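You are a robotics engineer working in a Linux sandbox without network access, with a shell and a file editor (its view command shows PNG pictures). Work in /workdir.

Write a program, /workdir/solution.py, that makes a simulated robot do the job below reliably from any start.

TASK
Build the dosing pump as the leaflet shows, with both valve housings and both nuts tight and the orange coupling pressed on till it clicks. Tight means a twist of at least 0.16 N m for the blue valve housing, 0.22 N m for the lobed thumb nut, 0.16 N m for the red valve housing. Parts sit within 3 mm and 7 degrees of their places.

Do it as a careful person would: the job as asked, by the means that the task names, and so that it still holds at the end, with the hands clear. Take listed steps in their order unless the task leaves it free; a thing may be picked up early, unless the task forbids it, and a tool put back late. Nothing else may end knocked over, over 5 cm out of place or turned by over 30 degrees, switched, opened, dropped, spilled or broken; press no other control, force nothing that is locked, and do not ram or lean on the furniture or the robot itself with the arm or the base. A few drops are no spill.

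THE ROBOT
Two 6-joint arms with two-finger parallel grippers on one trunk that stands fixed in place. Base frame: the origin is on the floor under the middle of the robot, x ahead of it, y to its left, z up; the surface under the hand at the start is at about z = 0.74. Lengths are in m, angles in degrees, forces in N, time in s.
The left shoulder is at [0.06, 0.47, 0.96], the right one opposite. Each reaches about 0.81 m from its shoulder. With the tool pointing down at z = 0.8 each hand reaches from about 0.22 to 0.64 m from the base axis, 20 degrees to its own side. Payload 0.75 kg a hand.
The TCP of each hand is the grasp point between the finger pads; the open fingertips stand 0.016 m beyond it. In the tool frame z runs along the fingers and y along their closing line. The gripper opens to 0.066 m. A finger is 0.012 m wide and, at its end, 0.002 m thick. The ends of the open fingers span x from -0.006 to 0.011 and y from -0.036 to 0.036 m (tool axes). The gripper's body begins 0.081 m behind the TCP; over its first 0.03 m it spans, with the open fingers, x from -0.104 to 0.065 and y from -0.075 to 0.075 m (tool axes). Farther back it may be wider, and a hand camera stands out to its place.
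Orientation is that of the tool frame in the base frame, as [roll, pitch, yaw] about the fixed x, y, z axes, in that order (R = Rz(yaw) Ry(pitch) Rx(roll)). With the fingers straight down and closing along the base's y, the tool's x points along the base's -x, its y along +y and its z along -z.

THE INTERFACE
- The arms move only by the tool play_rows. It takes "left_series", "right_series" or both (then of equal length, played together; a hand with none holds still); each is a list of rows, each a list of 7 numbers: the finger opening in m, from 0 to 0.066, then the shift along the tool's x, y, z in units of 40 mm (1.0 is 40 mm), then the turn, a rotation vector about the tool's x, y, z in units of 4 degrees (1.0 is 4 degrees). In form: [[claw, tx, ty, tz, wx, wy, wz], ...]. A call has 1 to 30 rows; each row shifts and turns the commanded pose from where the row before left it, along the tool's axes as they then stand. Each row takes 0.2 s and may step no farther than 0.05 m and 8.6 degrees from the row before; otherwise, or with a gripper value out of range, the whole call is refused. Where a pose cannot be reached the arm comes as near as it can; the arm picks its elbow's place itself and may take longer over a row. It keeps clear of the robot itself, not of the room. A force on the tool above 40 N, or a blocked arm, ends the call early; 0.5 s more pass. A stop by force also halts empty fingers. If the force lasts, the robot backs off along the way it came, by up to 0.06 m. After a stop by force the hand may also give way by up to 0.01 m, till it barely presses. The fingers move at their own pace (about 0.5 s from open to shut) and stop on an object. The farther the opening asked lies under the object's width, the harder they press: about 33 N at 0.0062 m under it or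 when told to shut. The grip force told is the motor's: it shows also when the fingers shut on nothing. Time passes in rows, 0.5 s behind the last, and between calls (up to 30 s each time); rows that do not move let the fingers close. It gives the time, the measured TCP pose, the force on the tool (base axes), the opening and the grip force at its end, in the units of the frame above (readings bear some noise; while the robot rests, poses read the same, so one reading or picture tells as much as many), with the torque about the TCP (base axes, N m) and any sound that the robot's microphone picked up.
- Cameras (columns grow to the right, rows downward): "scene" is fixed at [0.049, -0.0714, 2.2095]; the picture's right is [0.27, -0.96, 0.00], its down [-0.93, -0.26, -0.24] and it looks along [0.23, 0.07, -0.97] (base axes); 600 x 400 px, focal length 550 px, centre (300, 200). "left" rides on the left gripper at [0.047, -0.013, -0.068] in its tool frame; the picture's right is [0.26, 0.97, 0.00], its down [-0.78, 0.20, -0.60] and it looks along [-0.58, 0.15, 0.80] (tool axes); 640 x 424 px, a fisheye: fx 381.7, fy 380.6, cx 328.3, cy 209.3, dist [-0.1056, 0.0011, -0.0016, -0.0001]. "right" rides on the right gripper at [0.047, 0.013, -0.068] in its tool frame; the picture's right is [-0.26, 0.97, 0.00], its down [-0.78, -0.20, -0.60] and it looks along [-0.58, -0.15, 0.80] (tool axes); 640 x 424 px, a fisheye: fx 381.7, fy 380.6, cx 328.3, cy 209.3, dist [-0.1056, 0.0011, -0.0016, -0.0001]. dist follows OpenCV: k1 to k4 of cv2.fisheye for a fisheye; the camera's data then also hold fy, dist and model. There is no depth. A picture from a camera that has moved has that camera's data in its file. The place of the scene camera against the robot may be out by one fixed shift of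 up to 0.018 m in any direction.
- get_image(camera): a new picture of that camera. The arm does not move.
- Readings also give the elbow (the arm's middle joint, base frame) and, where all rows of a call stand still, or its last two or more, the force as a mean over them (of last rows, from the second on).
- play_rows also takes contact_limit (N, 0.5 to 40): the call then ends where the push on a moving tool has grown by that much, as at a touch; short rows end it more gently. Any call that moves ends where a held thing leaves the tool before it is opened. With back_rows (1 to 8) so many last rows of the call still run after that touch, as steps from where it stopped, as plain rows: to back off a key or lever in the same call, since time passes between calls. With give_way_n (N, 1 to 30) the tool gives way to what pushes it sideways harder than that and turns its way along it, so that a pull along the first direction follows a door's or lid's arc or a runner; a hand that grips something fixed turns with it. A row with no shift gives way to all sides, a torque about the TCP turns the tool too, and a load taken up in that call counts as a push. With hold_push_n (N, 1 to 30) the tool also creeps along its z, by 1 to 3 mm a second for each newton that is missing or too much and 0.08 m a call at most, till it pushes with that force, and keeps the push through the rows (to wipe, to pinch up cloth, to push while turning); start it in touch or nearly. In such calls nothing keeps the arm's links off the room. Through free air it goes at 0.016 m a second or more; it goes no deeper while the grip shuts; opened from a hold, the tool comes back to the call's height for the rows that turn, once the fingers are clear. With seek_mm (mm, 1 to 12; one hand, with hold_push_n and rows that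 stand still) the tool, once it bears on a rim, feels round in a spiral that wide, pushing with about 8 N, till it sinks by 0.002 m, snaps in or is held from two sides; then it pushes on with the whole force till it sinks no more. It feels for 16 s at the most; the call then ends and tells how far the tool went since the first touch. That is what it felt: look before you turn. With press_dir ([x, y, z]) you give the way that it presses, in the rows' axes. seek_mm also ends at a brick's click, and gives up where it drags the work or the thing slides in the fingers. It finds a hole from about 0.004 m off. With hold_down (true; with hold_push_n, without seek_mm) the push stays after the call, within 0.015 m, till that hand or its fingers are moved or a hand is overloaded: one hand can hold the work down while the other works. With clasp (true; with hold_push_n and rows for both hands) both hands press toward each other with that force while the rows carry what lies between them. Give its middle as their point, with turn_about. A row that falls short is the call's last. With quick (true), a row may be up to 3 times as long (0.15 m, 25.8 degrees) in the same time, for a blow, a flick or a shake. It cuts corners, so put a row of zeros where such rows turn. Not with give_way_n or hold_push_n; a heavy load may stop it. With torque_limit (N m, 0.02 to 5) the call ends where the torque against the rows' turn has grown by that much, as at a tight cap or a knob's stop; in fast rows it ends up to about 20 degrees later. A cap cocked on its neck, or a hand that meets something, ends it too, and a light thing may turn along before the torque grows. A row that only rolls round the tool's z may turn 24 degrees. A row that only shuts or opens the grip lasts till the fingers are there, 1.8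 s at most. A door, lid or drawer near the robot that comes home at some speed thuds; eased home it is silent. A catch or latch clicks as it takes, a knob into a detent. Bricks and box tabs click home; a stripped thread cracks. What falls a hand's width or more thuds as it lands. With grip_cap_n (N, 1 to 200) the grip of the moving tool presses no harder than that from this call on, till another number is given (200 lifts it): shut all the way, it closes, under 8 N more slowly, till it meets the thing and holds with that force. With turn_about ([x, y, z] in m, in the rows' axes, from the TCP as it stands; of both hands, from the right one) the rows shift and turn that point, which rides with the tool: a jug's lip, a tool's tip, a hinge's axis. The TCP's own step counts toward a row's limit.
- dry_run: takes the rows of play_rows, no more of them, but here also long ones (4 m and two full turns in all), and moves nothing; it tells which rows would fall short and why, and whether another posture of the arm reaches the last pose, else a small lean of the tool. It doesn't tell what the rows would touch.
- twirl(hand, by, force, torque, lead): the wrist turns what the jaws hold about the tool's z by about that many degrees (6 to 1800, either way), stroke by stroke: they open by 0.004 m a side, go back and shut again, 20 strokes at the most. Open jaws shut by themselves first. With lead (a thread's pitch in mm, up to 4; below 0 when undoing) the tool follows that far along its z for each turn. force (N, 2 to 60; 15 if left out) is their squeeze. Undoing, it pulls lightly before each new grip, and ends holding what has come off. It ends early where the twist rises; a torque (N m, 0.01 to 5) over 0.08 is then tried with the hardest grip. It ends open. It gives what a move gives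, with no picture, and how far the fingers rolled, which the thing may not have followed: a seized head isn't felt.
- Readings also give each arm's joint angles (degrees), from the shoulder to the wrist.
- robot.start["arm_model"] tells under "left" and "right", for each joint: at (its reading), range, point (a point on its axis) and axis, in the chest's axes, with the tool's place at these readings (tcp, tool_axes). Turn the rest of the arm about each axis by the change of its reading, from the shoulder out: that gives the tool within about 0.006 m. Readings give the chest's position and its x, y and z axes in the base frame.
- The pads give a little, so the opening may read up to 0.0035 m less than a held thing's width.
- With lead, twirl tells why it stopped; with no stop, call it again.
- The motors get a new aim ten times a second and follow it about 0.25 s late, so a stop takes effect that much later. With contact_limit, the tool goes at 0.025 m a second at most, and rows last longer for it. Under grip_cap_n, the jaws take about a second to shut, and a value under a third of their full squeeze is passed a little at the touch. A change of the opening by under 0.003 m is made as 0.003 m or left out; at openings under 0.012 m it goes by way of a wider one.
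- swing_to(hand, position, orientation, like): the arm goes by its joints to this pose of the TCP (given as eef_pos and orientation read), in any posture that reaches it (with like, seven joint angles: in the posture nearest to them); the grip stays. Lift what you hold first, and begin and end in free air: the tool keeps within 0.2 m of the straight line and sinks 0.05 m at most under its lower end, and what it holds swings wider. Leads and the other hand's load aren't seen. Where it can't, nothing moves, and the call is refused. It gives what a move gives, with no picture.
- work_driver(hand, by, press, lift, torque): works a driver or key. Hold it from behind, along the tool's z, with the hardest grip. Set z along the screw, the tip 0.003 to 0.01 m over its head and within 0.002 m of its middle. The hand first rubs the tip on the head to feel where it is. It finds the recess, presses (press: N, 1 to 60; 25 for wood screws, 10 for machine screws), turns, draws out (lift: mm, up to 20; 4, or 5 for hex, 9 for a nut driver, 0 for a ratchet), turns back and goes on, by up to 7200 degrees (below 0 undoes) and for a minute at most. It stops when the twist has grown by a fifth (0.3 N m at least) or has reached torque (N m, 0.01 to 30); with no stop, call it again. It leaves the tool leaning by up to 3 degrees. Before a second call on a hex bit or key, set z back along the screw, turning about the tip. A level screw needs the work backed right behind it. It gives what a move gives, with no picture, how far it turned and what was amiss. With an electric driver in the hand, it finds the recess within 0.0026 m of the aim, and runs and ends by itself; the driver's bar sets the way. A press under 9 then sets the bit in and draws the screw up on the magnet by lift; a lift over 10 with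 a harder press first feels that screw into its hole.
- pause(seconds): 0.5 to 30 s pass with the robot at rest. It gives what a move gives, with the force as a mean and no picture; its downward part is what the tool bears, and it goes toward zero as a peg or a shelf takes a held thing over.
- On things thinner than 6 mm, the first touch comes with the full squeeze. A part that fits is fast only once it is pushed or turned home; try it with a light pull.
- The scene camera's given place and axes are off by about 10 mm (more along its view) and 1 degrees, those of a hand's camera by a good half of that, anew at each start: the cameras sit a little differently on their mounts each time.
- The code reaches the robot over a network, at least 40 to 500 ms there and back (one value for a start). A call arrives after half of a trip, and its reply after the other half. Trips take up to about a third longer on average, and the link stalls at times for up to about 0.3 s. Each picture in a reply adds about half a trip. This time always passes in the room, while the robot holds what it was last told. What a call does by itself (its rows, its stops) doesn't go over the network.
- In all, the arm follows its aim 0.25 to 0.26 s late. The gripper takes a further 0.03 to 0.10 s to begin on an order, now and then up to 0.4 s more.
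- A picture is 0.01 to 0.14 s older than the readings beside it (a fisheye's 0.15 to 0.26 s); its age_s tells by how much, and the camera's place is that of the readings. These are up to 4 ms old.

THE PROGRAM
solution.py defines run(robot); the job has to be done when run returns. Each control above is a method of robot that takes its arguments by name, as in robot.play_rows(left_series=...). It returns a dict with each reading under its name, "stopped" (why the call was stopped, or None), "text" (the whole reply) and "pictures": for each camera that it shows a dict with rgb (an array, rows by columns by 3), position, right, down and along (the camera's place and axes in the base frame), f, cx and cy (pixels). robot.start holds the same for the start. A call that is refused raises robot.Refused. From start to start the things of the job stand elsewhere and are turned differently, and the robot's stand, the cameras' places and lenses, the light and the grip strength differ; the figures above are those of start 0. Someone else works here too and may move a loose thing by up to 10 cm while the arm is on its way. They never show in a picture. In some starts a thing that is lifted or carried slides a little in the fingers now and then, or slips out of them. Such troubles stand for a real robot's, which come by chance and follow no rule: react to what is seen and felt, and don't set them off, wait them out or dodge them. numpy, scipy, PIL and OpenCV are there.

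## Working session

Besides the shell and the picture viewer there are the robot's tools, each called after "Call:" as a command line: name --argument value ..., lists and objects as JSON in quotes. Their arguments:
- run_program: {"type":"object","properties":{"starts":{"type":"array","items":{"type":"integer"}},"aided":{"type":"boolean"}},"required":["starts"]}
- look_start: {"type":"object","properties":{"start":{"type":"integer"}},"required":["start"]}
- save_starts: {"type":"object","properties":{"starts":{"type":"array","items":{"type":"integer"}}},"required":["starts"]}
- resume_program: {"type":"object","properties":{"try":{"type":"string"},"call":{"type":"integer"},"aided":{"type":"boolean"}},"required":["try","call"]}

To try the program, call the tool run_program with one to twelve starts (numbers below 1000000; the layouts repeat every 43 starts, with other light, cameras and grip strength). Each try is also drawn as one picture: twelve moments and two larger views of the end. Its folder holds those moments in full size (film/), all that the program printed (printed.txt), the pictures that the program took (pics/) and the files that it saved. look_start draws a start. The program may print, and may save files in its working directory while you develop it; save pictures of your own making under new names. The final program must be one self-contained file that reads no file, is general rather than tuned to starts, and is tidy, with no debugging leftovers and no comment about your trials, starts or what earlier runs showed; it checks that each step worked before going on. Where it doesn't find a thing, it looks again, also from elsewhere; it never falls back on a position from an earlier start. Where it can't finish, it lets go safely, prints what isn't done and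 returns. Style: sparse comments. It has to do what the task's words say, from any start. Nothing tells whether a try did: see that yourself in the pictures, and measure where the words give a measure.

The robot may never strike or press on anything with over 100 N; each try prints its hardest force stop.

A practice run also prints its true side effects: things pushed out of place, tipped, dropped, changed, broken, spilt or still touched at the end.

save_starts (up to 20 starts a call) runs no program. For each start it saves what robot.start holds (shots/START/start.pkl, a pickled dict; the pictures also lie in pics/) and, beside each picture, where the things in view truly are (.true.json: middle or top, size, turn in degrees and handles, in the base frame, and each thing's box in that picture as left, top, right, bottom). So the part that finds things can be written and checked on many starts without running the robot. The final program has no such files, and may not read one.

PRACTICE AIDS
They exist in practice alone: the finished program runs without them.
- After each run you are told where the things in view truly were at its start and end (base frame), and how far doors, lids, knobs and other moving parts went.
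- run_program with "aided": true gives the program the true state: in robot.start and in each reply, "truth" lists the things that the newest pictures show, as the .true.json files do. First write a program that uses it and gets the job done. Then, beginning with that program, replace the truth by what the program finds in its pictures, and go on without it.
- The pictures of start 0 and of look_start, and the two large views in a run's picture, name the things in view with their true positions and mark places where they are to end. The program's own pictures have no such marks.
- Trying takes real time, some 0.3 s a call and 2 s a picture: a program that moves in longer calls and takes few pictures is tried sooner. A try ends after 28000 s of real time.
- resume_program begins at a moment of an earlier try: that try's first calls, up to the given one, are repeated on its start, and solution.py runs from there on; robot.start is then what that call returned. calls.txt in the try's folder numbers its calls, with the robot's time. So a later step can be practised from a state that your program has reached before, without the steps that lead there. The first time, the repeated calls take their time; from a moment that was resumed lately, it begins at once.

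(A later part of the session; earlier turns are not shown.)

```bash
cd /workdir; sed -n 296,303p src/c_vision.py; sed -n 1,14p src/d_arm.py; cat src/g_plan.py
```

```text
        return (near1 - near)[telling].sum() / (telling.sum() + 20)

    support, stay = settled(body.pose, [0.2, 0.3, 0.4, 0.003, 0.01, 0.003])
    spins = [hinge @ frame(R=rot_y(tip * DEG)) @ inv(hinge) for tip in (range(-24, 25, 2) if tips else [0])]
    poses = scan(view, body, others, spins, np.arange(4, -most, -1.0)[:, None, None] * UP, 2.5)
    found = [settled(pose, [0.4, 0.3, 2, 0.004, 0.05 if tips else 0.004, 0.004]) for pose in poses]
    return max([(0.33, support, stay)] + [(favour(pose), s, pose) for s, pose in found if s > support], key=front)

# ---------------------------------------------------------------- arms

UPPER_ARM, FOREARM, HAND = np.array([59.55, 0, 300.0]), 300.0, 200.0
JOINT_LOW = np.array([-170, -95, 20, -150, 12, -168]) * DEG
JOINT_HIGH = np.array([170, 67.5, 165, 150, 122, 168]) * DEG
FRICTION = np.array([0.12, 1.0, 0.4, 0.1, 0.2, 0.15]) * DEG
STIR = np.array([0.05, 0.1, 0.13, 0.2, 0.15, 0.2]) * DEG
# How far the camera's mount, the joints' zeros and the arm's foot may be off.
ARM_DOUBT = np.r_[spread(7, 0.5), np.array([0.6, 0.6, 0.6, 1.5, 1.5, 3]) * DEG, spread(5, 0.5)]
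OPEN, SHOULDER = 66.0, np.eye(6)[1]
# How far the shoulder gives way for each mm that the arm reaches out.
SAG = 0.003 * DEG * SHOULDER
# The joints' stiffness in N mm per radian, and that of the whole arm against an upward push in N per mm.
JOINT_SPRING, STIFFNESS = np.array([140, 200, 300, 100, 160, 100]) * 1e3, 0.7
# ---------------------------------------------------------------- planning

SCREWED = ('blue', 'red', 'nut')
TILTS = np.arange(7) * 7.2 * DEG
AZIMUTHS = np.arange(-180, 180, 12) * DEG
SEAL_WALL, TIP = 19.9, np.array([4.5, 0, 16])
# kind: width where it is gripped, height of the pads above its foot, squeeze in N
GRIPS = {'seat': (24.4, 13.5, 25), 'ball': (16, 9, 12), 'cage': (24.2, 15, 16), 'blue': (41.5, 33, 25),
         'red': (41.5, 33, 25), 'seal': (5.3, 4, 15), 'barrel': (43, 58, 18), 'piston': (11.7, 102, 30),
         'gland': (23.6, 25, 25), 'yoke': (42.4, 5, 30), 'spacer': (20.2, 5.5, 40), 'nut': (33.6, 18, 40),
         'sleeve': (22, 12, 30), 'coupling': (22, 11, 33), 'boss': (33.4, 8.5, 33), 'web': (53, 5, 30)}


def plain(body):
    """The thing's pose, less the turn of a nut's lobes."""
    return frame(body.pose[:3, 3]) if body.kind == 'nut' and lean(body.pose) < 0.5 else body.pose


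def pad(kind, pitch=0.0):
    """The middle of the grip in the tool's axes; for what is screwed it lies on the wrist's axis."""
    if kind == 'seal':
        return np.array([7.0 * (pitch >= 0), 0, 14])
    if abs(pitch) > 45 * DEG and kind in SCREWED:
        return np.array([4.0, 0, 10])
    return np.array([0.5 if kind in SCREWED else 4.0 if pitch >= 0 else 1.5, 0, 12])


def gripping(kind, pitch, aside=0.0):
    """The tool's pose in a thing's own axes, with the fingers pitched against its axis."""
    axes, middle = pointing(np.pi / 2 * (kind == 'yoke'), pitch), pad(kind, pitch)
    below, height = (middle - PAD_CORNERS) @ axes[2], GRIPS[kind][1]
    if kind == 'piston' and abs(pitch) > 55 * DEG:
        height = 65
    elif abs(pitch) > 90 * DEG:
        height = min(height, SHAPES[kind].height - 2 + below.min())
    height = max(height, (9.5 if kind == 'seat' else 2) + below.max())
    return frame(np.array([0, aside, height]) - axes @ middle, axes)


def grasp_pose(body, azimuth, tilt):
    return frame(body.pose[:3, 3], rot_z(azimuth)) @ gripping(body.kind, tilt)


def grips_of(kind):
    """The pitches and offsets with which a thing may be gripped."""
    pitches = np.r_[np.arange(-25, 25) * 7.2, 46.8, 54] * DEG
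    return list(product(pitches, (SEAL_WALL, -SEAL_WALL) if kind == 'seal' else (0,)))


def hover(kind, pose):
    """How far above the grasp the fingertips are well clear of the thing."""
    shape, height = SHAPES[kind], max(GRIPS[kind][1], 6)
    return 26 + (shape.radius if is_lying(pose) else shape.height - height if pose[2, 2] > 0 else height)


def pose_cost(arm, T, room, points, rise):
    """How awkward it is to come down onto T from so far above."""
    if T[2, 2] > -0.35 or abs(T[2, 1]) > 0.45:
        return np.inf
    low = arm.solve(T)
    high = None if low is None else arm.solve(shifted(T, rise * UP))
    if high is None or apply(T, points)[:, 2].min() < TABLE + 1.5:
        return np.inf
    kept = room.clearance(T, points)
    if kept < 3 or fouls_stand(arm, low):
        return np.inf
    both = np.array([low, high]) / DEG
    tight = (np.maximum(45 - both[:, 2].min(), 0) / 12) ** 2 + (np.maximum(28 - both[:, 4].min(), 0) / 9) ** 2
    tight += (np.maximum(both[:, 4].max() - 108, 0) / 9) ** 2 + (np.maximum(abs(both[0, 5]) - 130, 0) / 25) ** 2
    return 22 / kept + tight + (abs(both[:, 3]).max() / 55) ** 2 + abs(both[0, 5]) / 250


class Site:
    """A pose in which a thing is taken or set down; lift is how far above it the way is clear of all."""

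    def __init__(self, kind, pose, room, lift=None, shunned=()):
        self.kind, self.pose, self.room, self.shunned, self.on_base = kind, pose, room, shunned, lift is not None
        self.rise = lift + 22 if self.on_base else hover(kind, pose)
        self.points = hand_points(min(GRIPS[kind][0] + (8 if self.on_base else 20), OPEN))
        self.tables = {}

    def among(self, room):
        site = copy(self)
        site.room, site.tables = room, {}
        return site

    def best(self, arm, grip):
        """The cost and the best way round, for a tool that lies at grip in the thing's axes."""
        spins = (0, np.pi) if self.kind in ('yoke', 'web') else AZIMUTHS
        tools = [self.pose @ frame(R=rot_z(spin)) @ grip for spin in spins]
        costs = np.array([pose_cost(arm, T, self.room, self.points, self.rise) for T in tools])
        for other, axes in self.shunned:
            costs += [3 * (other is arm and length(rotvec(T[:3, :3] @ axes.T)) < 0.6) for T in tools]
        if self.on_base and self.kind in SCREWED:
            ahead = np.array([np.roll(costs, k) for k in range(12)])
            costs = ahead[:5].max(0) + 0.25 * (np.maximum.accumulate(ahead) > 12).sum(0)
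        T = tools[costs.argmin()]
        slant = ((np.pi - lean(T)) / (40 * DEG)) ** 2 + (T[2, 1] / 0.3) ** 2 + (max(T[2, 0], 0) / 0.4) ** 2
        return costs.min() + slant, spins[costs.argmin()]

    def table(self, arm):
        """The cost and the best way round for each grip."""
        if arm not in self.tables:
            self.tables[arm] = np.array([self.best(arm, gripping(self.kind, *grip)) for grip in grips_of(self.kind)])
        return self.tables[arm]

    def ease(self, arms):
        """The cost of the best grip, or of the first that is good enough."""
        least = np.inf
        for grip, arm in product(sorted(grips_of(self.kind), key=lambda grip: abs(grip[0] - 0.2)), arms):
            least = min(least, self.best(arm, gripping(self.kind, *grip))[0])
            if least < 9:
                break
        return least


class Move:
    """The best arm and grip to bring a thing from one site to another."""

    def __init__(self, arms, start, site):
        costs = np.array([start.table(arm)[:, 0] + (1.5 if site.on_base else 1) * site.table(arm)[:, 0] for arm in arms])
        a, k = np.unravel_index(costs.argmin(), costs.shape)
        self.cost, self.arm, self.site = costs[a, k], arms[a], site
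        pitch, aside = grips_of(site.kind)[k]
        self.grip = frame(R=rot_z(start.table(self.arm)[k, 1])) @ gripping(site.kind, pitch, aside)
        self.pad = pad(site.kind, pitch)


def free_spots(room, body, toward, sides):
    """Open places on the bench that suit the arms on these sides and the way on toward a point."""
    space = cv2.distanceTransform(np.uint8(room.maps[0] == TABLE), cv2.DIST_L2, 5) * CELL - body.shape.radius
    P = np.mgrid[230:640:8, -420:421:8].reshape(2, -1).T.astype(float)
    P = P[space[cell(P)] > 16]
    cost = 60 / np.minimum(space[cell(P)], 60) + length(P - toward[:2]) / 400
    for side in sides:
        cost += (np.maximum(length(P - [60, np.copysign(470, side)]) - 470, 0) / 70) ** 2
    spots = []
    for p in P[np.argsort(cost)]:
        if all(length(p - other) > 60 for other in spots):
            spots.append(p)
            yield p


def open_sites(room, body, toward, sides):
    """Sites on the bench at which the thing could stand, and those at which it could lie."""
    spots = list(islice(free_spots(room, body, toward, sides), 5))
    yaws = np.arange(0, 180, 45 if body.kind == 'yoke' else 180) * DEG
    return ([Site(body.kind, standing(p, yaw), room) for p in spots for yaw in yaws],
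            [Site(body.kind, lying(body.kind, p, yaw * DEG), room) for p in spots[:3] for yaw in range(0, 360, 45)])


def first_move(arms, body, start, goal, room, direct=True):
    """The first of the moves that bring a thing to the goal, by way of open places in the room if need be."""
    best = Move(arms, start, goal)
    if direct and best.cost < 14:
        return best
    options, onward = [best] * direct, {goal: 0}
    for sites in open_sites(room, body, goal.pose[:3, 3], (body.middle[1], goal.pose[1, 3])):
        for site in sites + sites:
            onward[site] = min(Move(arms, site, to).cost * (1 if to is goal else 0.5) + cost + 5
                               for to, cost in onward.items() if to is not site)
        for site in sites:
            options.append(Move(arms, start, site))
            options[-1].cost = options[-1].cost / 2 + min(onward[site], np.inf if direct else 60)
        if min((move.cost for move in options), default=np.inf) < 27 or lean(body.pose) < 0.5:
            break
    return min((move for move in options if move.cost < np.inf), key=lambda move: move.cost, default=None)


def turnable(arm, body, tilt, room, azimuths):
    """The elbow's bend at each azimuth of the hand on a thing, or 0 where the hand cannot work."""
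    points, bends = hand_points(GRIPS[body.kind][0] + 9), []
    for T in (grasp_pose(body, azimuth, tilt) for azimuth in azimuths):
        q = arm.solve(T)
        bends.append(q[2] if pose_cost(arm, T, room, points, 20) < 12 and q[1] < 63 * DEG and q[2] > 32 * DEG else 0)
    return np.array(bends)


def first_stroke(arm, body, room):
    """How far the hand can turn the thing on from the grip it has."""
    free = turnable(arm, body, arm.tilt, room, arm.azimuth - np.arange(5, 200, 5) * DEG) > 0
    return max(np.cumprod(free).sum(), 8) * 5 * DEG


def strokes(arms, body, room):
    """The arms, tilts, first azimuths and angles with which the thing can be turned in one grip, best first."""
    found = []
    for arm in arms:
        around = heading(body.middle - arm.shoulder) + np.arange(120, -121, -5) * DEG
        for tilt in TILTS:
            bends = turnable(arm, body, tilt, room, around)
            runs, count = ndimage.label(bends)
            for run in (np.flatnonzero(runs == k + 1) for k in range(count)):
                steps, stretched = run[-1] + 1 - run, np.maximum(50 * DEG - bends[run], 0)
                worth = np.minimum(steps, 30 + steps / 4) / (1 + (tilt / (22 * DEG)) ** 2) / (1 + (stretched / (8 * DEG)) ** 2)
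                first = around[run[worth.argmax()]]
                found.append((worth.max(), arm, tilt, first, first - around[run[-1]]))
    return [f[1:] for f in sorted(found, key=front, reverse=True) if f[4] > 15 * DEG]


def press_pose(body, azimuth, tilt):
    """The shut fingertips on the thing's top."""
    axes = pointing(azimuth, tilt)
    return frame(apply(body.pose, body.shape.height * UP) - axes @ TIP, axes)


def best_press(arms, body, room):
    points = hand_points(0)
    cost, arm, way = min(((pose_cost(arm, press_pose(body, *way), room, points, 20) + (way[1] / (8 * DEG)) ** 2, arm, way)
                          for arm in arms for way in product(AZIMUTHS, TILTS[:5])), key=lambda c: c[0])
    if cost == np.inf:
        raise Trouble(f'no way to press on the {NAMES[body.kind]}')
    return arm, way
```

```bash
cd /workdir; sed -n 1,430p src/h_job.py
```

```text
# ---------------------------------------------------------------- the job

def note(*a):
    pass


def snap(*a):
    pass


# In the leaflet's order. kind: its places along the base, and the height of its foot where it is let go,
# where the close fit begins, and where it clears all that is below.
PORTS, RODS = (PORT_Y, -PORT_Y), (ROD_Y, -ROD_Y)
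STEPS = {'seat': (PORTS, 33, PORT_TOP, PORT_TOP), 'ball': (PORTS, 51, 49.5, 54), 'cage': (PORTS, 49.3, 53.5, 65),
         'blue': ((PORT_Y,), 35, PORT_TOP, 73), 'red': ((-PORT_Y,), 35, PORT_TOP, 73),
         'seal': ((0,), 41.5, 37.5, BOSS_TOP), 'barrel': ((0,), 36, BOSS_TOP, BOSS_TOP),
         'piston': ((0,), BOSS_TOP, 110, 110), 'gland': ((0,), 102.5, 173, 173), 'yoke': ((0,), 118, ROD_TOP, 173),
         'spacer': (RODS, 128, ROD_TOP, ROD_TOP), 'nut': (RODS, 146.3, ROD_TOP, ROD_TOP),
         'sleeve': ((0,), 136.5, 173, 173), 'coupling': ((0,), 166, 173, 173)}
# Where the things end that fall, are screwed or are pressed into place from there.
RESTS = {'ball': 47.5, 'seal': 28, 'blue': 29, 'red': 29, 'nut': 139.3, 'coupling': 161}
# How far above its place a thing may be let go, where that is more than the errors of measuring.
SLACK = {'piston': 10, 'yoke': 6, 'spacer': 6, 'sleeve': 6}
# The aims of the tries at a close fit, toward the shoulder and across: a push drifts away from the shoulder.
ASIDES = np.array([(0.7, 0), (0.7, 0), (2.1, 0), (1.1, 1.4), (1.1, -1.4), (-0.8, 0.9), (-0.8, -0.9)])
KINDS, FASTENED = list(STEPS), SCREWED + ('coupling',)
PITCH = {'blue': 2.0, 'red': 2.0, 'nut': 1.25}
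# Twists as the motors read them, with room for their friction.
NEAR_TIGHT, TIGHT = 0.22, {'blue': 0.44, 'red': 0.44, 'nut': 0.5}
# The first nut stops this short of its spacer, or it would tip the yoke.
FIRST_NUT = 1750 * DEG


def grips(arm, body):
    width = GRIPS[body.kind][0]
    return arm.opening > max(width - 8, 0.4 * width)


def has_slid(arm):
    """Whether the held thing sits too differently from how it was taken, or no longer shows as it did."""
    slid = gap(*(T @ frame(GRIPS[arm.held.kind][1] * UP) for T in (arm.first_grasp, arm.grasp)))
    return length(slid[:3]) > 7 or length(slid[3:]) > 9 * DEG or (arm.seen < 0.3 and arm.held.kind in SLACK)


def laden(arm, opening):
    """Points on the hand and on what it holds."""
    return np.vstack([hand_points(opening)] + ([apply(arm.grasp, arm.held.shape.corners)] if arm.held else []))


def turn_since(arm, azimuth):
    return (azimuth - arm.azimuth + 0.5) % (2 * np.pi) - 0.5


class Bench:
    """What stands where, and the looking that keeps this up to date."""

    def __init__(self, robot):
        self.arms = [Arm(robot, name) for name in ('left', 'right')]
        self.loose, self.fitted, self.base = [], [], None
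        self.ground = np.full(CELLS, TABLE, np.float32)
        self.origin, self.missed, self.strays, self.taken = None, [], [], []

    @property
    def bodies(self):
        return self.loose + self.fitted + [self.base] * (self.base is not None)

    def around(self, *without):
        return [b for b in self.bodies if b not in without]

    def room(self, *without):
        return Room(self.ground, self.around(*without))

    def spot(self, y, z):
        return self.base.pose @ frame((0, y, z))

    def look(self, arm):
        """A picture; things whose places show bare in it are noted as strays."""
        view = arm.look()
        for body in self.loose:
            if body is not arm.held and body not in self.strays and Patch(view, body).gone:
                note('  STRAY', body.kind, body.middle.round()); snap('stray', view, self.bodies)
                self.strays.append(body)
        return view

    def go(self, arm, T, opening=0):
        """Travels to the tool pose T through free air, with the other arm out of the way, and opens the fingers there."""
        for other in self.arms:
            if other is not arm and abs(other.joints - other.home()).max() > 5 * DEG:
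                self.travel(other, other.true_at(other.home()))
        arm.asked = min(arm.asked, opening or OPEN)
        self.travel(arm, T)
        if opening > arm.asked:
            arm.grip(opening)

    def travel(self, arm, T):
        path = self.room(arm.held).route(arm, T, laden(arm, arm.opening))
        if not arm.drive([q - 0.3 * DEG * SHOULDER for q in path], rest=1):
            raise Trouble('the arm was stopped on its way')

    def survey(self):
        """Calibrates both arms and finds the parts, looking again from elsewhere while some are missing."""
        views = []
        for arm in self.arms:
            arm.drive([arm.home()])
        for variant in range(3):
            for arm in self.arms:
                for T in arm.survey_poses(variant):
                    arm.drive([arm.solve(T)], rest=3)
                    views.append(arm.look())
                arm.drive([arm.home()])
            found = calibrate(self.arms, views)
            note('survey', len(found), [(b.kind, round(b.score, 2)) for b in found if b.score < 0.5])
            if len(found) == sum(count for count, _ in STOCK.values()):
                break
        self.ground = clutter(bare_mat(views), found)
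        self.loose = [b for b in found if b.kind != 'base']
        self.base = next((b for b in found if b.kind == 'base'), None)
        if self.base is None:
            raise Trouble('the base is not to be seen')
        self.origin = self.base.pose
        for body in self.loose:
            if is_lying(body.pose):
                other_way = lying(body.kind, apply(body.pose, 25 * UP), heading(-body.pose[:, 2]))
                ways = Body(body.kind, body.pose), Body(body.kind, other_way)
                body.pose = max(ways, key=lambda way: refine(views, way, self.around(body)) - mat_at_barb(views, way)).pose
            refine(views, body, self.around(body))

    def confirm(self, view, body, span):
        """Fits a thing on the bench to one close picture; tells how well they agree."""
        turns = {'nut': np.arange(-36, 36, 9), 'yoke': np.arange(-6, 7, 2)}.get(body.kind, [0])
        turns = np.arange(-12, 13, 4) if is_lying(body.pose) else np.array(turns)
        doubt = np.array([4, 4, 1.5, 1e-4, 1e-4, 0.2 if len(turns) > 1 else 1e-4])
        support, _, pose = match(view, body, self.bodies, doubt, span, turns * DEG)
        # The steeper the view, the more the bench's height says about the distance.
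        ray = unit(body.middle - view.eye)
        body.pose = shifted(pose, ray * ray[2] * (body.pose[2, 3] - pose[2, 3]) / (ray[2] ** 2 + 0.25))
        return support

    def lose(self, body):
        self.missed.append(body)
        self.loose = [b for b in self.loose if b is not body]
        self.strays += [body] * (body not in self.strays)

    def lookouts(self, near):
        """Arms and poses to search from: first about a point, then all over the bench."""
        arms = sorted(self.arms, key=lambda arm: length(near - arm.shoulder))
        for turn in (0, 60, -60):
            for arm, tilt in product(arms, (0, 15, 30)):
                axes = pointing(heading(near - arm.shoulder) + turn * DEG, tilt * DEG)
                T = frame(np.r_[near[:2], 955] + (70 + 3 * tilt) * unit(axes[:, 0] * [1, 1, 0]), axes)
                if arm.solve(T) is not None:
                    yield arm, T
                    break
        for variant, arm in product(range(2), arms):
            for T in arm.survey_poses(variant):
                yield arm, T

    def close_views(self, body, known):
        """Up to three pictures of a thing on the bench from close by."""
        room, points, options = self.room(), hand_points(OPEN), []
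        height = TABLE + max(body.shape.height, 2 * body.shape.radius) + 45 - body.middle[2]
        for arm, azimuth, tilt in product(self.arms, AZIMUTHS, TILTS):
            axes = pointing(azimuth, tilt)
            T = frame(body.middle - axes[:, 2] * height / np.cos(tilt), axes)
            options.append((pose_cost(arm, T, room, points, 20) + (tilt / (25 * DEG)) ** 2, arm, T))
        for cost, arm, T in sorted(options, key=front)[:5]:
            if cost < np.inf and not any(arm.held for arm in self.arms):
                with suppress(Trouble):
                    self.go(arm, T, OPEN)
                    views = list(self.glances(arm, arm.look(), body, known))
                    for view in views:
                        view.cover([b for b in known if length(b.middle - view.eye) < length(body.middle - view.eye)])
                    return views

    def look_for(self, kind, near, known):
        """Searches for a thing that is not where it was thought to be."""
        views = []
        for arm, T in self.lookouts(near):
            try:
                self.go(arm, T, 0 if arm.held else OPEN)
            except Trouble:
                continue
            views.append(arm.look())
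            views[-1].cover(known)
            snap('for', views[-1], known)
            for body in search(views, [kind], known, self.ground):
                fooled = sum(b.kind == kind and not apart(b, body) for b in self.missed) > 1
                note('  found', kind, len(views), body.middle.round(), 'score %.2f' % body.score, fooled)
                if not fooled and (len(views) > 1 or body.score > 0.6):
                    refine(views, body, known)
                    if kind not in LEANS or way_up(self.close_views(body, known) or views, body, known) > 0.3:
                        return body
                    self.missed += [body, body]
        raise Trouble(f'no {NAMES[kind]} is to be seen')

    def move_base(self, pose):
        for body in self.fitted:
            body.pose = pose @ inv(self.base.pose) @ body.pose
        self.base.pose = pose

    def pump(self):
        """The base and the parts that stand firmly on it as one thing, and all the other things."""
        firm = [b for b in self.fitted if b.kind not in ('ball', 'seal', 'nut', 'coupling')]
        level = standing(self.base.pose[:3, 3], heading(self.base.pose[:, 0]))
        return Body('base', level, joined(self.base, firm)), self.around(self.base, *firm)

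    def locate(self, view):
        """Follows the base, which may slide; tells by how many edge points it shows, or 0 if that is in doubt."""
        support, count, pose = match(view, *self.pump(), np.array([3, 3, 0.8, 0.002, 0.002, 0.02]), 11, np.arange(-3, 4) * 1.3 * DEG)
        note('  base support %.2f n %d' % (support, count), gap(self.base.pose, pose)[:3].round(1), 'z %.1f yaw %.1f' % (pose[2, 3] - TABLE, heading(pose[:, 0]) / DEG))
        if support < 0.42 + 12 / (count + 1):
            return 0
        self.move_base(pose)
        return count

    def glances(self, arm, view, body, others):
        """This picture, then two from poses near by at which the most of the thing should show."""
        yield view
        opening, options, used = 0 if arm.held else OPEN, [], [view.tool]
        room, points = self.room(arm.held), laden(arm, opening or arm.opening)
        P = apply(body.pose, body.shape.outline(apply(inv(body.pose), view.eye), 3)[0])
        for x, y, z, turn in product((-45, 0, 45), (-90, -45, 0, 45, 90), (15, 60), (-30, 0, 30)):
            T = shifted(swung(view.tool, view.tool[:3, 3], turn * DEG), rot_z(arm.azimuth) @ [x, y, z])
            if arm.solve(T) is not None and room.clearance(T, points) >= 12:
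                screens = [Body(b.kind, T @ arm.grasp) if b is arm.held else b for b in others]
                options.append((view.moved(T).shows(P, screens).sum() / (150 + length(np.array([x, y, z, turn]))), T))
        for _, T in sorted(options, key=front, reverse=True)[:20]:
            if len(used) < 3 and all(length(gap(T, other)[:3]) > 40 for other in used):
                with suppress(Trouble):
                    self.go(arm, T, opening)
                    used.append(T)
                    yield self.look(arm)

    def find_base(self, arm, view):
        """Makes sure of the base, from aside where it is hidden; tells whether this view was enough."""
        counts = []
        for seen in self.glances(arm, view, *self.pump()):
            counts.append(self.locate(seen))
            snap('base', seen, self.bodies)
            if counts[-1] > 110:
                break
        if not any(counts):
            self.strays.append(self.base)
            raise Trouble('the base is not where it was')
        return len(counts) == 1

    def find_strays(self):
        self.taken, self.strays = [], [b for b in self.strays if b not in self.fitted]
        self.loose = [b for b in self.loose if b not in self.strays]
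        while self.strays:
            stray = self.strays.pop()
            if stray is self.base:
                pose = self.look_for('base', stray.middle, self.loose).pose
                self.origin = pose @ frame(R=rot_z(np.pi * (pose[:2, 0] @ stray.pose[:2, 0] < 0)))
                self.move_base(self.origin)
            else:
                with suppress(Trouble):
                    self.loose.append(self.look_for(stray.kind, stray.middle, self.bodies))

    def gauge(self, view, body):
        """How far above its place a fitted thing shows, and how well its edges agree there."""
        if body.kind == 'ball':
            probes = Body('ball', body.pose), Body('bore', body.pose)
            ball, bore = (fit([view], b, spread(0.5, 0.05), (), (4, 2.5))[0].support(b.pose) for b in probes)
            note('  gauge ball %.2f bore %.2f' % (ball, bore))
            return 0, ball * (bore < min(0.76, ball + 0.22))
        found = []
        for rise in (0, 2, -2, 4, 6, 8, 11, 14, 17, 20):
            probe = Body(body.kind, shifted(body.pose, rise * UP))
            doubt = np.array([0.5, 0.5, 1.5, 0.002, 0.002, 0.1])
            sight = fit([view], probe, doubt, self.around(body), (6, 4, 2.5))[0]
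            found.append((sight.support(probe.pose) - 0.004 * rise, probe.pose))
        support, pose = max(found, key=lambda f: f[0])
        note('  gauge', body.kind, 'support %.2f' % support, gap(body.pose, pose)[:3].round(1), 'z %.1f' % (pose[2, 3] - self.base.pose[2, 3]), 'own %.2f' % Patch(view, body).own)
        return pose[2, 3] - body.pose[2, 3], support


class Job(Bench):
    def __init__(self, robot):
        super().__init__(robot)
        self.todo = {kind: list(step[0]) for kind, step in STEPS.items()}

    # Taking and carrying

    def get_round(self, body, move, opening):
        """Brings the open fingers round a thing on the bench."""
        arm = move.arm
        for _ in range(3):
            self.go(arm, shifted(plain(body) @ move.grip, hover(body.kind, body.pose) * UP), opening)
            view, was = self.look(arm), body.pose
            support, score = self.confirm(view, body, 7 if body.kind == 'piston' else 12), Patch(view, body).score
            note('  look', body.kind, 'support %.2f' % support, 'patch %.2f' % score, gap(was, body.pose)[:2].round(1), 'tilt %.0f' % (arm.tilt / DEG), (arm.joints / DEG).round())
            if support < (0.25 if score > 0.6 else 0.36):
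                snap('gone', view, self.bodies)
                self.lose(body)
                raise Trouble(f'the {NAMES[body.kind]} is no longer there')
            if length(gap(was, body.pose)[:2]) < 6:
                break
        goal = plain(body) @ move.grip
        body.tried.append((arm, goal[:3, :3]))
        arm.approach(goal, move.pad)
        note('  approach', len(arm.trace), arm.trace[-1]); arm.trace = []
        if length(gap(arm.pose, goal)[:3]) > 5:
            raise Trouble(f'the fingers did not get round the {NAMES[body.kind]}')

    def pick(self, body, move):
        arm, (width, _, squeeze) = move.arm, GRIPS[body.kind]
        self.get_round(body, move, min(width + 20, OPEN))
        arm.grip(0, grip_cap_n=squeeze)
        view, was = self.look(arm), body.pose
        support = self.confirm(view, body, 3)
        arm.traced = Traced(view, body, self.around(body))
        arm.hold(body, view.tool)
        arm.first_grasp = arm.grasp
        note('  shut %.1f' % arm.opening, arm.reply[arm.name + '_gripper_force'], 'support %.2f' % support, gap(was, body.pose)[:2].round(1), apply(arm.grasp, [0, 0, GRIPS[body.kind][1]]).round(1))
        snap('shut', view, self.bodies)
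        arm.rise(25)
        self.check_hold(arm)

    def check_hold(self, arm):
        """Finds how the held thing sits in the fingers now."""
        view, body = self.look(arm), arm.held
        if not grips(arm, body):
            snap('lost', view, self.bodies)
            raise Trouble(f'the {NAMES[body.kind]} is not in the fingers')
        hinge = frame(apply(view.tool, pad(body.kind)), rot_z(arm.azimuth) @ rot([np.arcsin(view.tool[2, 1]), 0, 0]))
        most = body.shape.height - GRIPS[body.kind][1] + 4
        favour, arm.seen, body.pose = track(view, Body(body.kind, body.pose, arm.traced), self.around(body), hinge, most)
        support = arm.seen
        d = gap(arm.grasp, inv(view.tool) @ body.pose)
        note('  hold %.1f' % arm.opening, 'n', len(arm.traced.P), 'support %.2f fav %.2f' % (support, favour), d[:3].round(1), (d[3:] / DEG).round(1), 'est lean %.1f foot' % (lean(body.pose) / DEG), body.pose[:3, 3].round(1))
        if favour > 0.33 or support < 0.5:
            snap('slid', view, self.bodies)
        arm.hold(body, view.tool)
        return view

    def let_go(self, arm, body):
        arm.held = None
        arm.relax()
        arm.grip(GRIPS[body.kind][0] + 9)

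    def goal(self, arm, site):
        """The thing's pose at the site that suits the hand's grip on it, and how far short of it the fingers get."""
        for short in (0, 1.5, 3, 4.5, 6):
            cost, spin = site.best(arm, shifted(inv(arm.grasp), short * site.pose[2, :3]))
            if cost < np.inf:
                return site.pose @ frame(R=rot_z(spin)), short
        raise Trouble(f'the {NAMES[arm.held.kind]} sits badly in the fingers')

    def set_down(self, arm, site):
        """Stands the held thing on the bench; the third place that stops it short is taken as it is."""
        body, (goal, _), last = arm.held, self.goal(arm, site), len(self.taken) > 1
        self.go(arm, shifted(goal, 25 * UP) @ inv(arm.grasp))
        view, there = self.check_hold(arm), Body(body.kind, goal)
        P = np.vstack([at_height(ring(r) + there.middle[:2], TABLE) for r in np.arange(6, body.shape.radius + 14, 4)])
        bare = view.pick(view.colour['mat'], view.project(P[view.shows(P, self.bodies)]))
        note('  bare %.2f of %d' % (bare.mean() if len(bare) else -1, len(bare)))
        if last or (~bare).sum() < 0.2 * len(bare) + 8:
            arm.approach(shifted(goal, UP) @ inv(arm.grasp), arm.grasp[:3, 3], 2.5); arm.trace = []
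            arm.press(1, rows=3)
        note('  touch', where(self, arm, goal))
        off = gap(goal, arm.pose @ arm.grasp)[:3]
        if off[2] > 6 and not last:
            snap('taken', view, self.bodies)
            self.taken.append(there)
            arm.rise(25)
            raise Trouble(f'the place for the {NAMES[body.kind]} is not free')
        body.pose = shifted(goal, off * [1, 1, 0])
        self.let_go(arm, body)
        arm.rise(hover(body.kind, body.pose))
        if off[2] > 6:
            self.lose(body)
            raise Trouble(f'the {NAMES[body.kind]} does not stand')

    def put_back(self, arm):
        body = arm.held
        room = Room(self.ground, self.around(body) + self.taken)
        for site in sum(open_sites(room, body, body.middle, [arm.side]), []):
            if site.best(arm, shifted(inv(arm.grasp), 4 * site.pose[2, :3]))[0] < 30:
                return self.set_down(arm, site)
        raise Trouble(f'no room to put the {NAMES[body.kind]} down')

    def grip_on(self, handles, *without):
        """The grip that suits these places of a handle, once loose things are out of the hand's way."""
        for _ in range(4):
            sites = [self.start(handle, self.room(*without)) for handle in handles]
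            if not any(self.unblock(site, *without) for site in sites):
                break
        move = Move(self.arms, sites[0], sites[-1])
        if move.cost == np.inf:
            raise Trouble('no grip to drag with')
        return move

    def haul(self, arm, handle, shift):
        """Drags the handle that the fingers stand round, and lets go; tells how far it went."""
        arm.grip(0, grip_cap_n=GRIPS[handle.kind][2])
        start = arm.pose
        if grips(arm, handle):
            arm.tow(shift)
        moved = gap(start, arm.pose)[:3] * [1, 1, 0]
        note('DRAG', handle.kind, shift.round(), arm.name, arm.opening, gap(start, arm.pose)[:3].round(1), arm.force)
        self.let_go(arm, handle)
        arm.rise(30)
        return moved

    def drag_base(self, shift):
        boss = Body('boss', self.spot(0, DECK))
        move = self.grip_on([boss])
        arm = move.arm
        for _ in range(2):
            self.go(arm, shifted(self.spot(0, DECK) @ move.grip, 30 * UP), GRIPS['boss'][0] + 16)
            if self.find_base(arm, self.look(arm)):
                break
        arm.approach(self.spot(0, DECK) @ move.grip, move.pad); arm.trace = []
        self.move_base(shifted(self.base.pose, self.haul(arm, boss, shift)))
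        self.find_base(arm, self.look(arm))

    def drag_yoke(self, yoke, shift):
        """Drags the yoke by the web between its hole and one of its ends."""
        web = min((Body('web', yoke.pose @ frame((0, y, 0))) for y in (WEB_Y, -WEB_Y)),
                  key=lambda web: (self.ease(web, self.around(yoke)), self.ease(web, self.around(*self.loose))))
        move = self.grip_on([web, Body('web', shifted(web.pose, shift))], yoke)
        move.grip = inv(yoke.pose) @ web.pose @ move.grip
        self.get_round(yoke, move, OPEN)
        yoke.pose, yoke.tried = shifted(yoke.pose, self.haul(move.arm, web, shift)), []

    # Choosing what to take, and making room

    def foreseen(self, kind):
        """The parts on the base as they will be when the things of this kind have been fitted."""
```

```bash
cd /workdir; sed -n 431,850p src/h_job.py
```

```text
        return [Body(k, self.spot(y, STEPS[k][1])) for k in KINDS[:KINDS.index(kind) + 1] for y in self.todo[k]]

    def site(self, kind, y, room):
        _, home, _, clear = STEPS[kind]
        return Site(kind, self.spot(y, home), room, clear - home)

    def start(self, body, room):
        return Site(body.kind, plain(body), room, shunned=body.tried)

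    def ease(self, body, others):
        return self.start(body, Room(self.ground, others)).ease(self.arms)

    def ease_at(self, body, kind):
        """How hard the thing will be to get at during the step for this kind."""
        waiting = [b for b in self.loose if b is not body and KINDS.index(b.kind) >= KINDS.index(kind)]
        return self.ease(body, waiting + self.around(*self.loose) + self.foreseen(kind))

    def relay(self, body, move):
        note('RELAY', body.kind, move.arm.name, 'cost %.1f' % move.cost, 'at', body.middle.round(), 'to', move.site.pose[:3, 3].round(), 'lean %.0f' % (lean(move.site.pose) / DEG))
        self.pick(body, move)
        self.set_down(move.arm, move.site)
        body.tried = []

    def stow(self, body, *shunned):
        """Moves a thing to an open place, neither before the base nor by the shunned; tells whether there was a way."""
        goal = self.site(body.kind, STEPS[body.kind][0][0], self.room(*self.loose, *self.fitted))
        kept_free = [Body('base', self.origin @ frame((-x, 0, 0))) for x in (0, 60, 120)]
        room = Room(self.ground, self.bodies + self.foreseen(body.kind) + kept_free + list(shunned))
        move = first_move(self.arms, body, self.start(body, self.room(body)), goal, room, False)
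        if move:
            self.relay(body, move)
        return move is not None

    def unblock(self, site, *without):
        """Moves the loose thing that is most in the hand's way at a site; tells whether one was."""
        def ease(*gone):
            return site.among(self.room(*without, *gone)).ease(self.arms)

        now = ease()
        if now < 13 or not ease(*self.loose) < now - 4:
            return False
        near = sorted((b for b in self.loose if b not in without), key=lambda b: length(b.middle - site.pose[:3, 3]))[:6]
        near.sort(key=lambda b: (ease(b), -ease(*(other for other in self.loose if other is not b))))
        return any(self.stow(b) for b in near[:3])

    def drags(self, dragged, body):
        """Shifts of the base or the yoke to let the hand get at a thing, with their costs, ways and what is in those."""
        firm = Room(self.ground, [b for b in (self.base, body) if b is not dragged])
        for size, angle in product((20, 35, 50, 65), np.arange(90, 450 if dragged is body else 271, 22.5) * DEG):
            shift = size * rot_z(angle)[:, 0]
            way = [Body(dragged.kind, shifted(dragged.pose, t * shift)) for t in (0.5, 1)]
            if firm.meets(way):
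                continue
            if dragged is body:
                ease = max(self.ease(there, self.around(*self.loose)) for there in way)
                way += [Body('web', there.pose @ frame((0, y, 0))) for there in way for y in (WEB_Y, -WEB_Y)]
            else:
                ease = self.ease(body, way[1:] + self.fitted)
            swept = Room(np.zeros_like(self.ground), way)
            blockers = [b for b in self.loose if b is not body and swept.meets([b])]
            yield ease + size / 20 + 3 * len(blockers), shift, way, blockers

    def make_way(self, body):
        """Moves a neighbour that keeps the hand from a thing, or else drags the bare base or the yoke aside."""
        if self.ease(body, self.around(*self.loose)) < np.inf:
            return self.unblock(self.start(body, self.room(body)), body)
        for dragged in [self.base] * bool(self.todo['seal']) + [body] * (body.kind == 'yoke'):
            cost, shift, way, blockers = min(self.drags(dragged, body), key=front, default=(np.inf, None, None, None))
            if cost < np.inf and all(self.stow(b, *way) for b in blockers):
                if dragged is body:
                    self.drag_yoke(body, shift)
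                else:
                    self.drag_base(shift)
                    self.stow(body)
                return True
        return False

    def clear_ahead(self, kind):
        """Moves the parts to open places that would be hard to get at once the pump has grown by this step."""
        for body in list(self.loose):
            for _ in range(3):
                if self.ease_at(body, body.kind) < 13:
                    break
                now = self.ease(body, self.around(body))
                if any(self.ease_at(body, k) < now - 1 for k in KINDS[KINDS.index(kind):KINDS.index(body.kind) + 1]):
                    break
                if self.stow(body) or now < np.inf or not self.make_way(body):
                    break
        back = gap(self.base.pose, self.origin)[:3] * [1, 1, 0]
        if length(back) > 36 and self.todo['seal']:
            self.drag_base(back - 25 * unit(back))

    def fetch(self, kind):
        """Picks up a thing of this kind, handing it across the bench if need be; tells the move and its place."""
        places = self.todo[kind]
        for _ in range(8):
            if not any(b.kind == kind for b in self.loose):
                self.loose.append(self.look_for(kind, self.base.middle, self.bodies))
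            stock = [b for b in self.loose if b.kind == kind]
            starts, sites = [self.start(b, self.room(b)) for b in stock], [self.site(kind, y, self.room(*stock)) for y in places]
            cost = np.array([[min(Move(self.arms, start, site).cost, 25) for site in sites] for start in starts])
            i, j = min(zip(*linear_sum_assignment(cost)), key=lambda pair: cost[pair])
            body = stock[i]
            if cost[i, j] > 14 and self.unblock(sites[j], body):
                continue
            move = first_move(self.arms, body, starts[i], sites[j], self.room(body))
            if move is None:
                if not self.make_way(body):
                    break
            elif move.site is sites[j]:
                note('MOVE', kind, move.arm.name, 'cost %.1f' % move.cost, 'at', body.middle.round(), 'to', move.site.pose[:3, 3].round())
                self.pick(body, move)
                return move, places[j]
            else:
                self.relay(body, move)
        raise Trouble(f'no way to bring the {NAMES[kind]} to its place')

    # Fitting

    def insert(self, arm, place, short):
        """Lowers the held thing into its place on the base, and starts its thread if it has one."""
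        kind = arm.held.kind
        _, home, entry, clear = STEPS[kind]

        def aim(z, aside=(0, 0)):
            T = self.base.pose @ place
            return shifted(T, rot_z(heading(arm.shoulder - T[:3, 3])) @ np.r_[aside, z - home])

        top = clear + 16
        self.go(arm, aim(top) @ inv(arm.grasp))
        for aside in ASIDES[:7 if kind in SCREWED else 5] * (entry >= home):
            view, before = self.check_hold(arm), self.base.pose
            if not self.find_base(arm, view) or length(gap(before, self.base.pose)[:2]) > 8:
                self.go(arm, aim(top) @ inv(arm.grasp))
                self.check_hold(arm)
            if has_slid(arm):
                raise Trouble(f'the {NAMES[kind]} has slid in the fingers')
            for z in sorted({clear, entry}, reverse=True):
                if z < top:
                    ok = arm.approach(aim(z + 2 + short * (z < home), aside) @ inv(arm.grasp), arm.grasp[:3, 3], 0.8)
                    note('  approach', ok, len(arm.trace), where(self, arm, self.base.pose @ place)); arm.trace = []
            if not grips(arm, arm.held):
                raise Trouble(f'the {NAMES[kind]} is not in the fingers')
            if entry >= home and not self.lower(arm, aim(home + short, aside), entry - home - short):
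                arm.rise(max(entry + 12 - self.level(arm), 12))
                top = self.level(arm) + 4
            elif kind not in SCREWED or self.start_thread(arm, aim(home)):
                return
            else:
                top = clear + 16
                arm.rise(top - self.level(arm))
                self.go(arm, aim(top) @ inv(arm.grasp))
        raise Trouble(f'the {NAMES[kind]} does not go in')

    def level(self, arm):
        return (arm.pose @ arm.grasp)[2, 3] - self.base.pose[2, 3]

    def lower(self, arm, goal, depth):
        """Pushes lightly down and feels for the way in at a rim; tells whether the thing is in far enough to be let go."""
        def off():
            return gap(goal, arm.pose @ arm.grasp)

        def upright():
            view = self.check_hold(arm)
            snap('in', view, self.bodies)
            return length(off()[3:5]) < 10 * DEG and (arm.seen > 0.4 or kind not in SLACK)

        kind = arm.held.kind
        seeks, slack = (0, 3) if kind == 'nut' else (2, SLACK.get(kind, np.clip(depth / 3, 1.6, 2.5)))
        while off()[2] > slack:
            before = off()[2]
            arm.press(3, rows=int(np.clip(before / 3 + 4, 4, 16)))
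            note('  press', where(self, arm, goal))
            stuck = off()[2] > max(slack, before - 3)
            if stuck and not seeks:
                return off()[2] < depth - 10 and upright()
            if stuck:
                arm.press(4, seek_mm=3)
                note('  seek', where(self, arm, goal))
                seeks, slack = seeks - 1, max(slack, min(0.75 * depth, 2.8))
            if length(off()[:2]) > (3.3 if kind == 'nut' else 4.5 if off()[2] > depth - 4 else 8):
                return off()[2] < depth - 10 and upright()
            if (stuck or off()[2] <= slack) and not upright():
                return False
        return True

    def stroke(self, arm, body, angle, near):
        """Turns the gripped thing on, in small steps once it is near tight; tells the greatest twist."""
        first, start, twist, tight = arm.pose, arm.azimuth, 0.0, TIGHT[body.kind]
        if not near:
            options = dict(hold_push_n=3, press_dir=arm.down().tolist()) if body.turned < 400 * DEG else {}
            done = arm.swing(body.middle, -angle, rest=2, torque_limit=0.25, **options)
            twist = arm.moment[2] if done else max(arm.moment[2], 0.25)
            note('  stroke %.0f' % (turn_since(arm, start) / DEG), arm.force, arm.moment, '%.1f' % arm.opening)
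        if near or twist > NEAR_TIGHT:
            arm.grip(0, grip_cap_n=200)
            twist, slack = 0.0, 0
            while twist < tight and turn_since(arm, start) < angle - 3 * DEG and slack < 8:
                if not arm.swing(body.middle, -5 * DEG, first, rest=2):
                    break
                twist, slack = max(twist, arm.moment[2]), (slack + 1) * (arm.moment[2] < 0.15)
                note('  tighten %.1f' % (turn_since(arm, start) / DEG), arm.force, arm.moment, '%.1f' % arm.opening, (gap(swung(first, body.middle, -turn_since(arm, start)), arm.pose) / [1, 1, 1, DEG, DEG, DEG]).round(1))
            twist *= slack < 8
        body.turned += turn_since(arm, start)
        height = max(STEPS[body.kind][1] - PITCH[body.kind] * body.turned / (2 * np.pi), RESTS[body.kind])
        body.pose = frame(np.r_[body.pose[:2, 3], self.base.pose[2, 3] + height], body.pose[:3, :3])
        return twist

    def get_over(self, body):
        """Brings a hand over a thing that is to be turned; tells the stroke and the azimuth at which the hand is."""
        for arm, tilt, start, angle in strokes(self.arms, body, self.room(body))[:5]:
            for azimuth in start - np.arange(0, angle - 10 * DEG, 10 * DEG):
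                with suppress(Trouble):
                    self.go(arm, shifted(grasp_pose(body, azimuth, tilt), hover(body.kind, body.pose) * UP), GRIPS[body.kind][0] + 9)
                    return arm, tilt, start, angle, azimuth
        raise Trouble(f'no way to get at the {NAMES[body.kind]}')

    def screw(self, body, most=np.inf, near=False):
        """Turns a thing that sits on its thread until it is tight, or has had the most turn that it is to get."""
        squeeze, rise = GRIPS[body.kind][2], hover(body.kind, body.pose)
        arm, tilt, start, angle, azimuth = self.get_over(body)
        note('  strokes', arm.name, tilt / DEG, start / DEG, angle / DEG)
        body.tight, limit = False, min(most, body.turned + 3200 * DEG)
        for _ in range(150):
            if body.turned > limit - 20 * DEG:
                break
            view = self.look(arm)
            snap('tw', view, self.bodies)
            if not self.locate(view) or abs(turn_since(arm, azimuth)) > 20 * DEG:
                note('  ANEW')
                arm.rise(rise)
                self.find_base(arm, self.look(arm))
                arm, tilt, start, angle, azimuth = self.get_over(body)
            goal = grasp_pose(body, azimuth, tilt)
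            for _ in range(3):
                arm.approach(goal, pad(body.kind), 1.4); note('  approach', len(arm.trace), arm.trace[-1]); arm.trace = []
                if length(gap(arm.pose, goal)[:3]) < 5:
                    arm.grip(0, grip_cap_n=squeeze)
                    break
                arm.relax()
                arm.rise(10)
            if arm.asked > 0 or not grips(arm, body):
                self.let_go(arm, body)
                arm.rise(rise)
                self.inspect(arm, body)
                raise Trouble(f'the fingers did not get round the {NAMES[body.kind]}')
            twist = self.stroke(arm, body, min(angle + azimuth - start, limit - body.turned), near)
            self.let_go(arm, body)
            near, body.tight, azimuth = twist > NEAR_TIGHT, twist >= TIGHT[body.kind], start
            if body.tight:
                break
            arm.swing(body.middle, turn_since(arm, start))
        note('  tight', body.tight, 'after %.0f' % (body.turned / DEG))
        arm.rise(rise)
        self.inspect(arm, body)
        if not body.tight and limit < most:
            raise Trouble(f'the {NAMES[body.kind]} does not get tight')

    def fasten(self, kind):
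        """Clicks the coupling on, or tightens; the nuts in turn, until neither gives any more."""
        bodies = [b for b in self.fitted if b.kind == kind]
        if kind == 'coupling':
            return self.click(bodies[0])
        if kind == 'nut' and bodies[0].turned < FIRST_NUT - 30 * DEG and not bodies[0].tight:
            self.screw(bodies[0], FIRST_NUT)
        for k in range(6 * (not self.todo[kind])):
            body = bodies[-1 - k % len(bodies)]
            before = body.turned
            self.screw(body, near=body.tight)
            if len(bodies) == 1 or (k > 0 and body.turned - before < 90 * DEG):
                return

    def click(self, body):
        """Presses ever harder; as the robot stops at 40 N, later tries add the last newtons in one short shove."""
        arm, way = best_press(self.arms, body, self.room(body))
        note('  click', arm.name, np.array(way) / DEG)
        for gentle, speed in ((37, 12), (28, 12), (28, 18), (24, 24)):
            self.go(arm, shifted(press_pose(body, *way), 18 * UP))
            self.locate(self.look(arm))
            arm.grip(0, grip_cap_n=200)
            arm.approach(shifted(press_pose(body, *way), 1.5 * UP), TIP, 0.8); arm.trace = []
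            start = apply(arm.pose, TIP)
            for force in [f for f in (5, 8, 12, 16, 20, 24, 28, 31, 34, 37) if f <= gentle] + [50, 60]:
                done = arm.bear(force, TIP, speed)
                note('  click', force, (apply(arm.pose, TIP) - start).round(1), arm.force, (arm.lag / DEG))
                body.tight = any(sound in arm.reply['text'] for sound in ('snap', 'click'))
                if body.tight or not done or length(apply(arm.pose, TIP) - start) > 11:
                    break
            arm.command([arm.joints])
            arm.rise(20)
            arm.grip(OPEN)
            if body.tight:
                body.pose = self.spot(0, RESTS['coupling'])
            self.inspect(arm, body)
            if body.tight:
                return
        raise Trouble('the coupling does not click')

    def inspect(self, arm, body):
        """Makes sure that a thing is in its place, from aside too if the first look leaves doubt."""
        high = []
        for view in self.glances(arm, self.look(arm), body, self.around(body)):
            self.locate(view)
            (rise, support), own = self.gauge(view, body), Patch(view, body).own
            snap('done', view, self.bodies)
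            if rise > 3.5 and body.kind not in FASTENED + ('seal',):
                high += [rise] * bool(support > 0.45 and own > 0.2)
            elif own > (0.15 if body.kind == 'seal' or support > 0.4 else 1 if STOCK[body.kind][1] in ('pale', 'clear') else 0.5):
                return
        self.fitted.remove(body)
        self.todo[body.kind].append(min(STEPS[body.kind][0], key=lambda y: length(self.spot(y, 0)[:3, 3] - body.middle)))
        if high:
            self.loose.append(Body(body.kind, shifted(body.pose, np.median(high) * UP)))
        else:
            self.lose(body)
        raise Trouble(f'the {NAMES[body.kind]} is not in its place')

    def start_thread(self, arm, goal):
        """Gives the held thing its first turn and tells whether it has caught; a nut is tried with a light pull."""
        body = arm.held
        body.pose, body.turned = goal, 0.0
        self.stroke(arm, body, first_stroke(arm, body, self.room(body)), False)
        note('  started', where(self, arm, goal))
        level = self.level(arm)
        if body.kind == 'nut':
            arm.press(-3, rows=12)
            note('  tug', where(self, arm, goal))
        return self.level(arm) < level + 4

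    def install(self, kind):
        move, y = self.fetch(kind)
        arm, body = move.arm, move.arm.held
        goal, short = self.goal(arm, move.site)
        place = inv(self.base.pose) @ goal; note('  short', short)
        try:
            self.insert(arm, place, short)
        except Trouble:
            # A thing that slips out of the fingers right over its place may fall into it.
            arm.grip(0, rows=4)
            if grips(arm, body) or length(gap(self.base.pose @ place, arm.pose @ arm.grasp)[:2]) > 30:
                raise
            note('  FELL over its place')
        body.pose = self.spot(y, RESTS[kind]) if kind in ('ball', 'seal') else self.base.pose @ place
        self.loose.remove(body)
        self.fitted.append(body)
        self.todo[kind].remove(y)
        self.let_go(arm, body)
        arm.rise(hover(kind, body.pose))
        self.inspect(arm, body)

    def recover(self):
        """Frees the hands after a step has failed; what they still hold goes back on the bench."""
        for arm in self.arms:
            if "robot's body" in arm.reply['text']:
                arm.rows([arm.read, shifted(arm.read, [12, 0, 30])])
            body = arm.held
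            if body:
                arm.grip(0, rows=4)
                body.pose = arm.pose @ arm.grasp
                if grips(arm, body):
                    self.put_back(arm)
                else:
                    arm.held = None
                    self.lose(body)
            if arm.asked == 0:
                arm.relax()
                arm.grip(arm.opening + 9)
                arm.rise(30)

    def unfinished(self, kind):
        return bool(self.todo[kind]) or (kind in FASTENED and not all(b.tight for b in self.fitted if b.kind == kind))

    def progress(self):
        return sum(1 + body.turned // (2 * np.pi) for body in self.fitted)

    def build(self):
        for kind in STEPS:
            failures, best = 0, self.progress()
            while self.unfinished(kind):
                try:
                    self.recover()
                    self.find_strays()
                    if self.todo[kind]:
                        self.clear_ahead(kind)
                        self.install(kind)
                    if kind in FASTENED:
                        self.fasten(kind)
                except Trouble as trouble:
                    note('TROUBLE', trouble)
                    failures, best = 1 + failures * (self.progress() <= best), max(best, self.progress())
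                    if failures > 4 or 'to be seen' in str(trouble):
                        raise
            stage(self, kind)

    def withdraw(self):
        for _ in range(3):
            try:
                self.recover()
            except Trouble as trouble:
                print(f'While clearing up: {trouble}.')
        for arm in self.arms:
            try:
                self.travel(arm, arm.true_at(arm.home()))
            except Trouble:
                arm.rise(80)


def main(job):
    try:
        if job.base is None:
            job.survey()
            stage(job, 'survey')
        job.build()
        print('The pump is built.')
    except Trouble as trouble:
        print(f'Stopped: {trouble}. Not done:', ', '.join(NAMES[kind] for kind in STEPS if job.unfinished(kind)))
    finally:
        job.withdraw()
```

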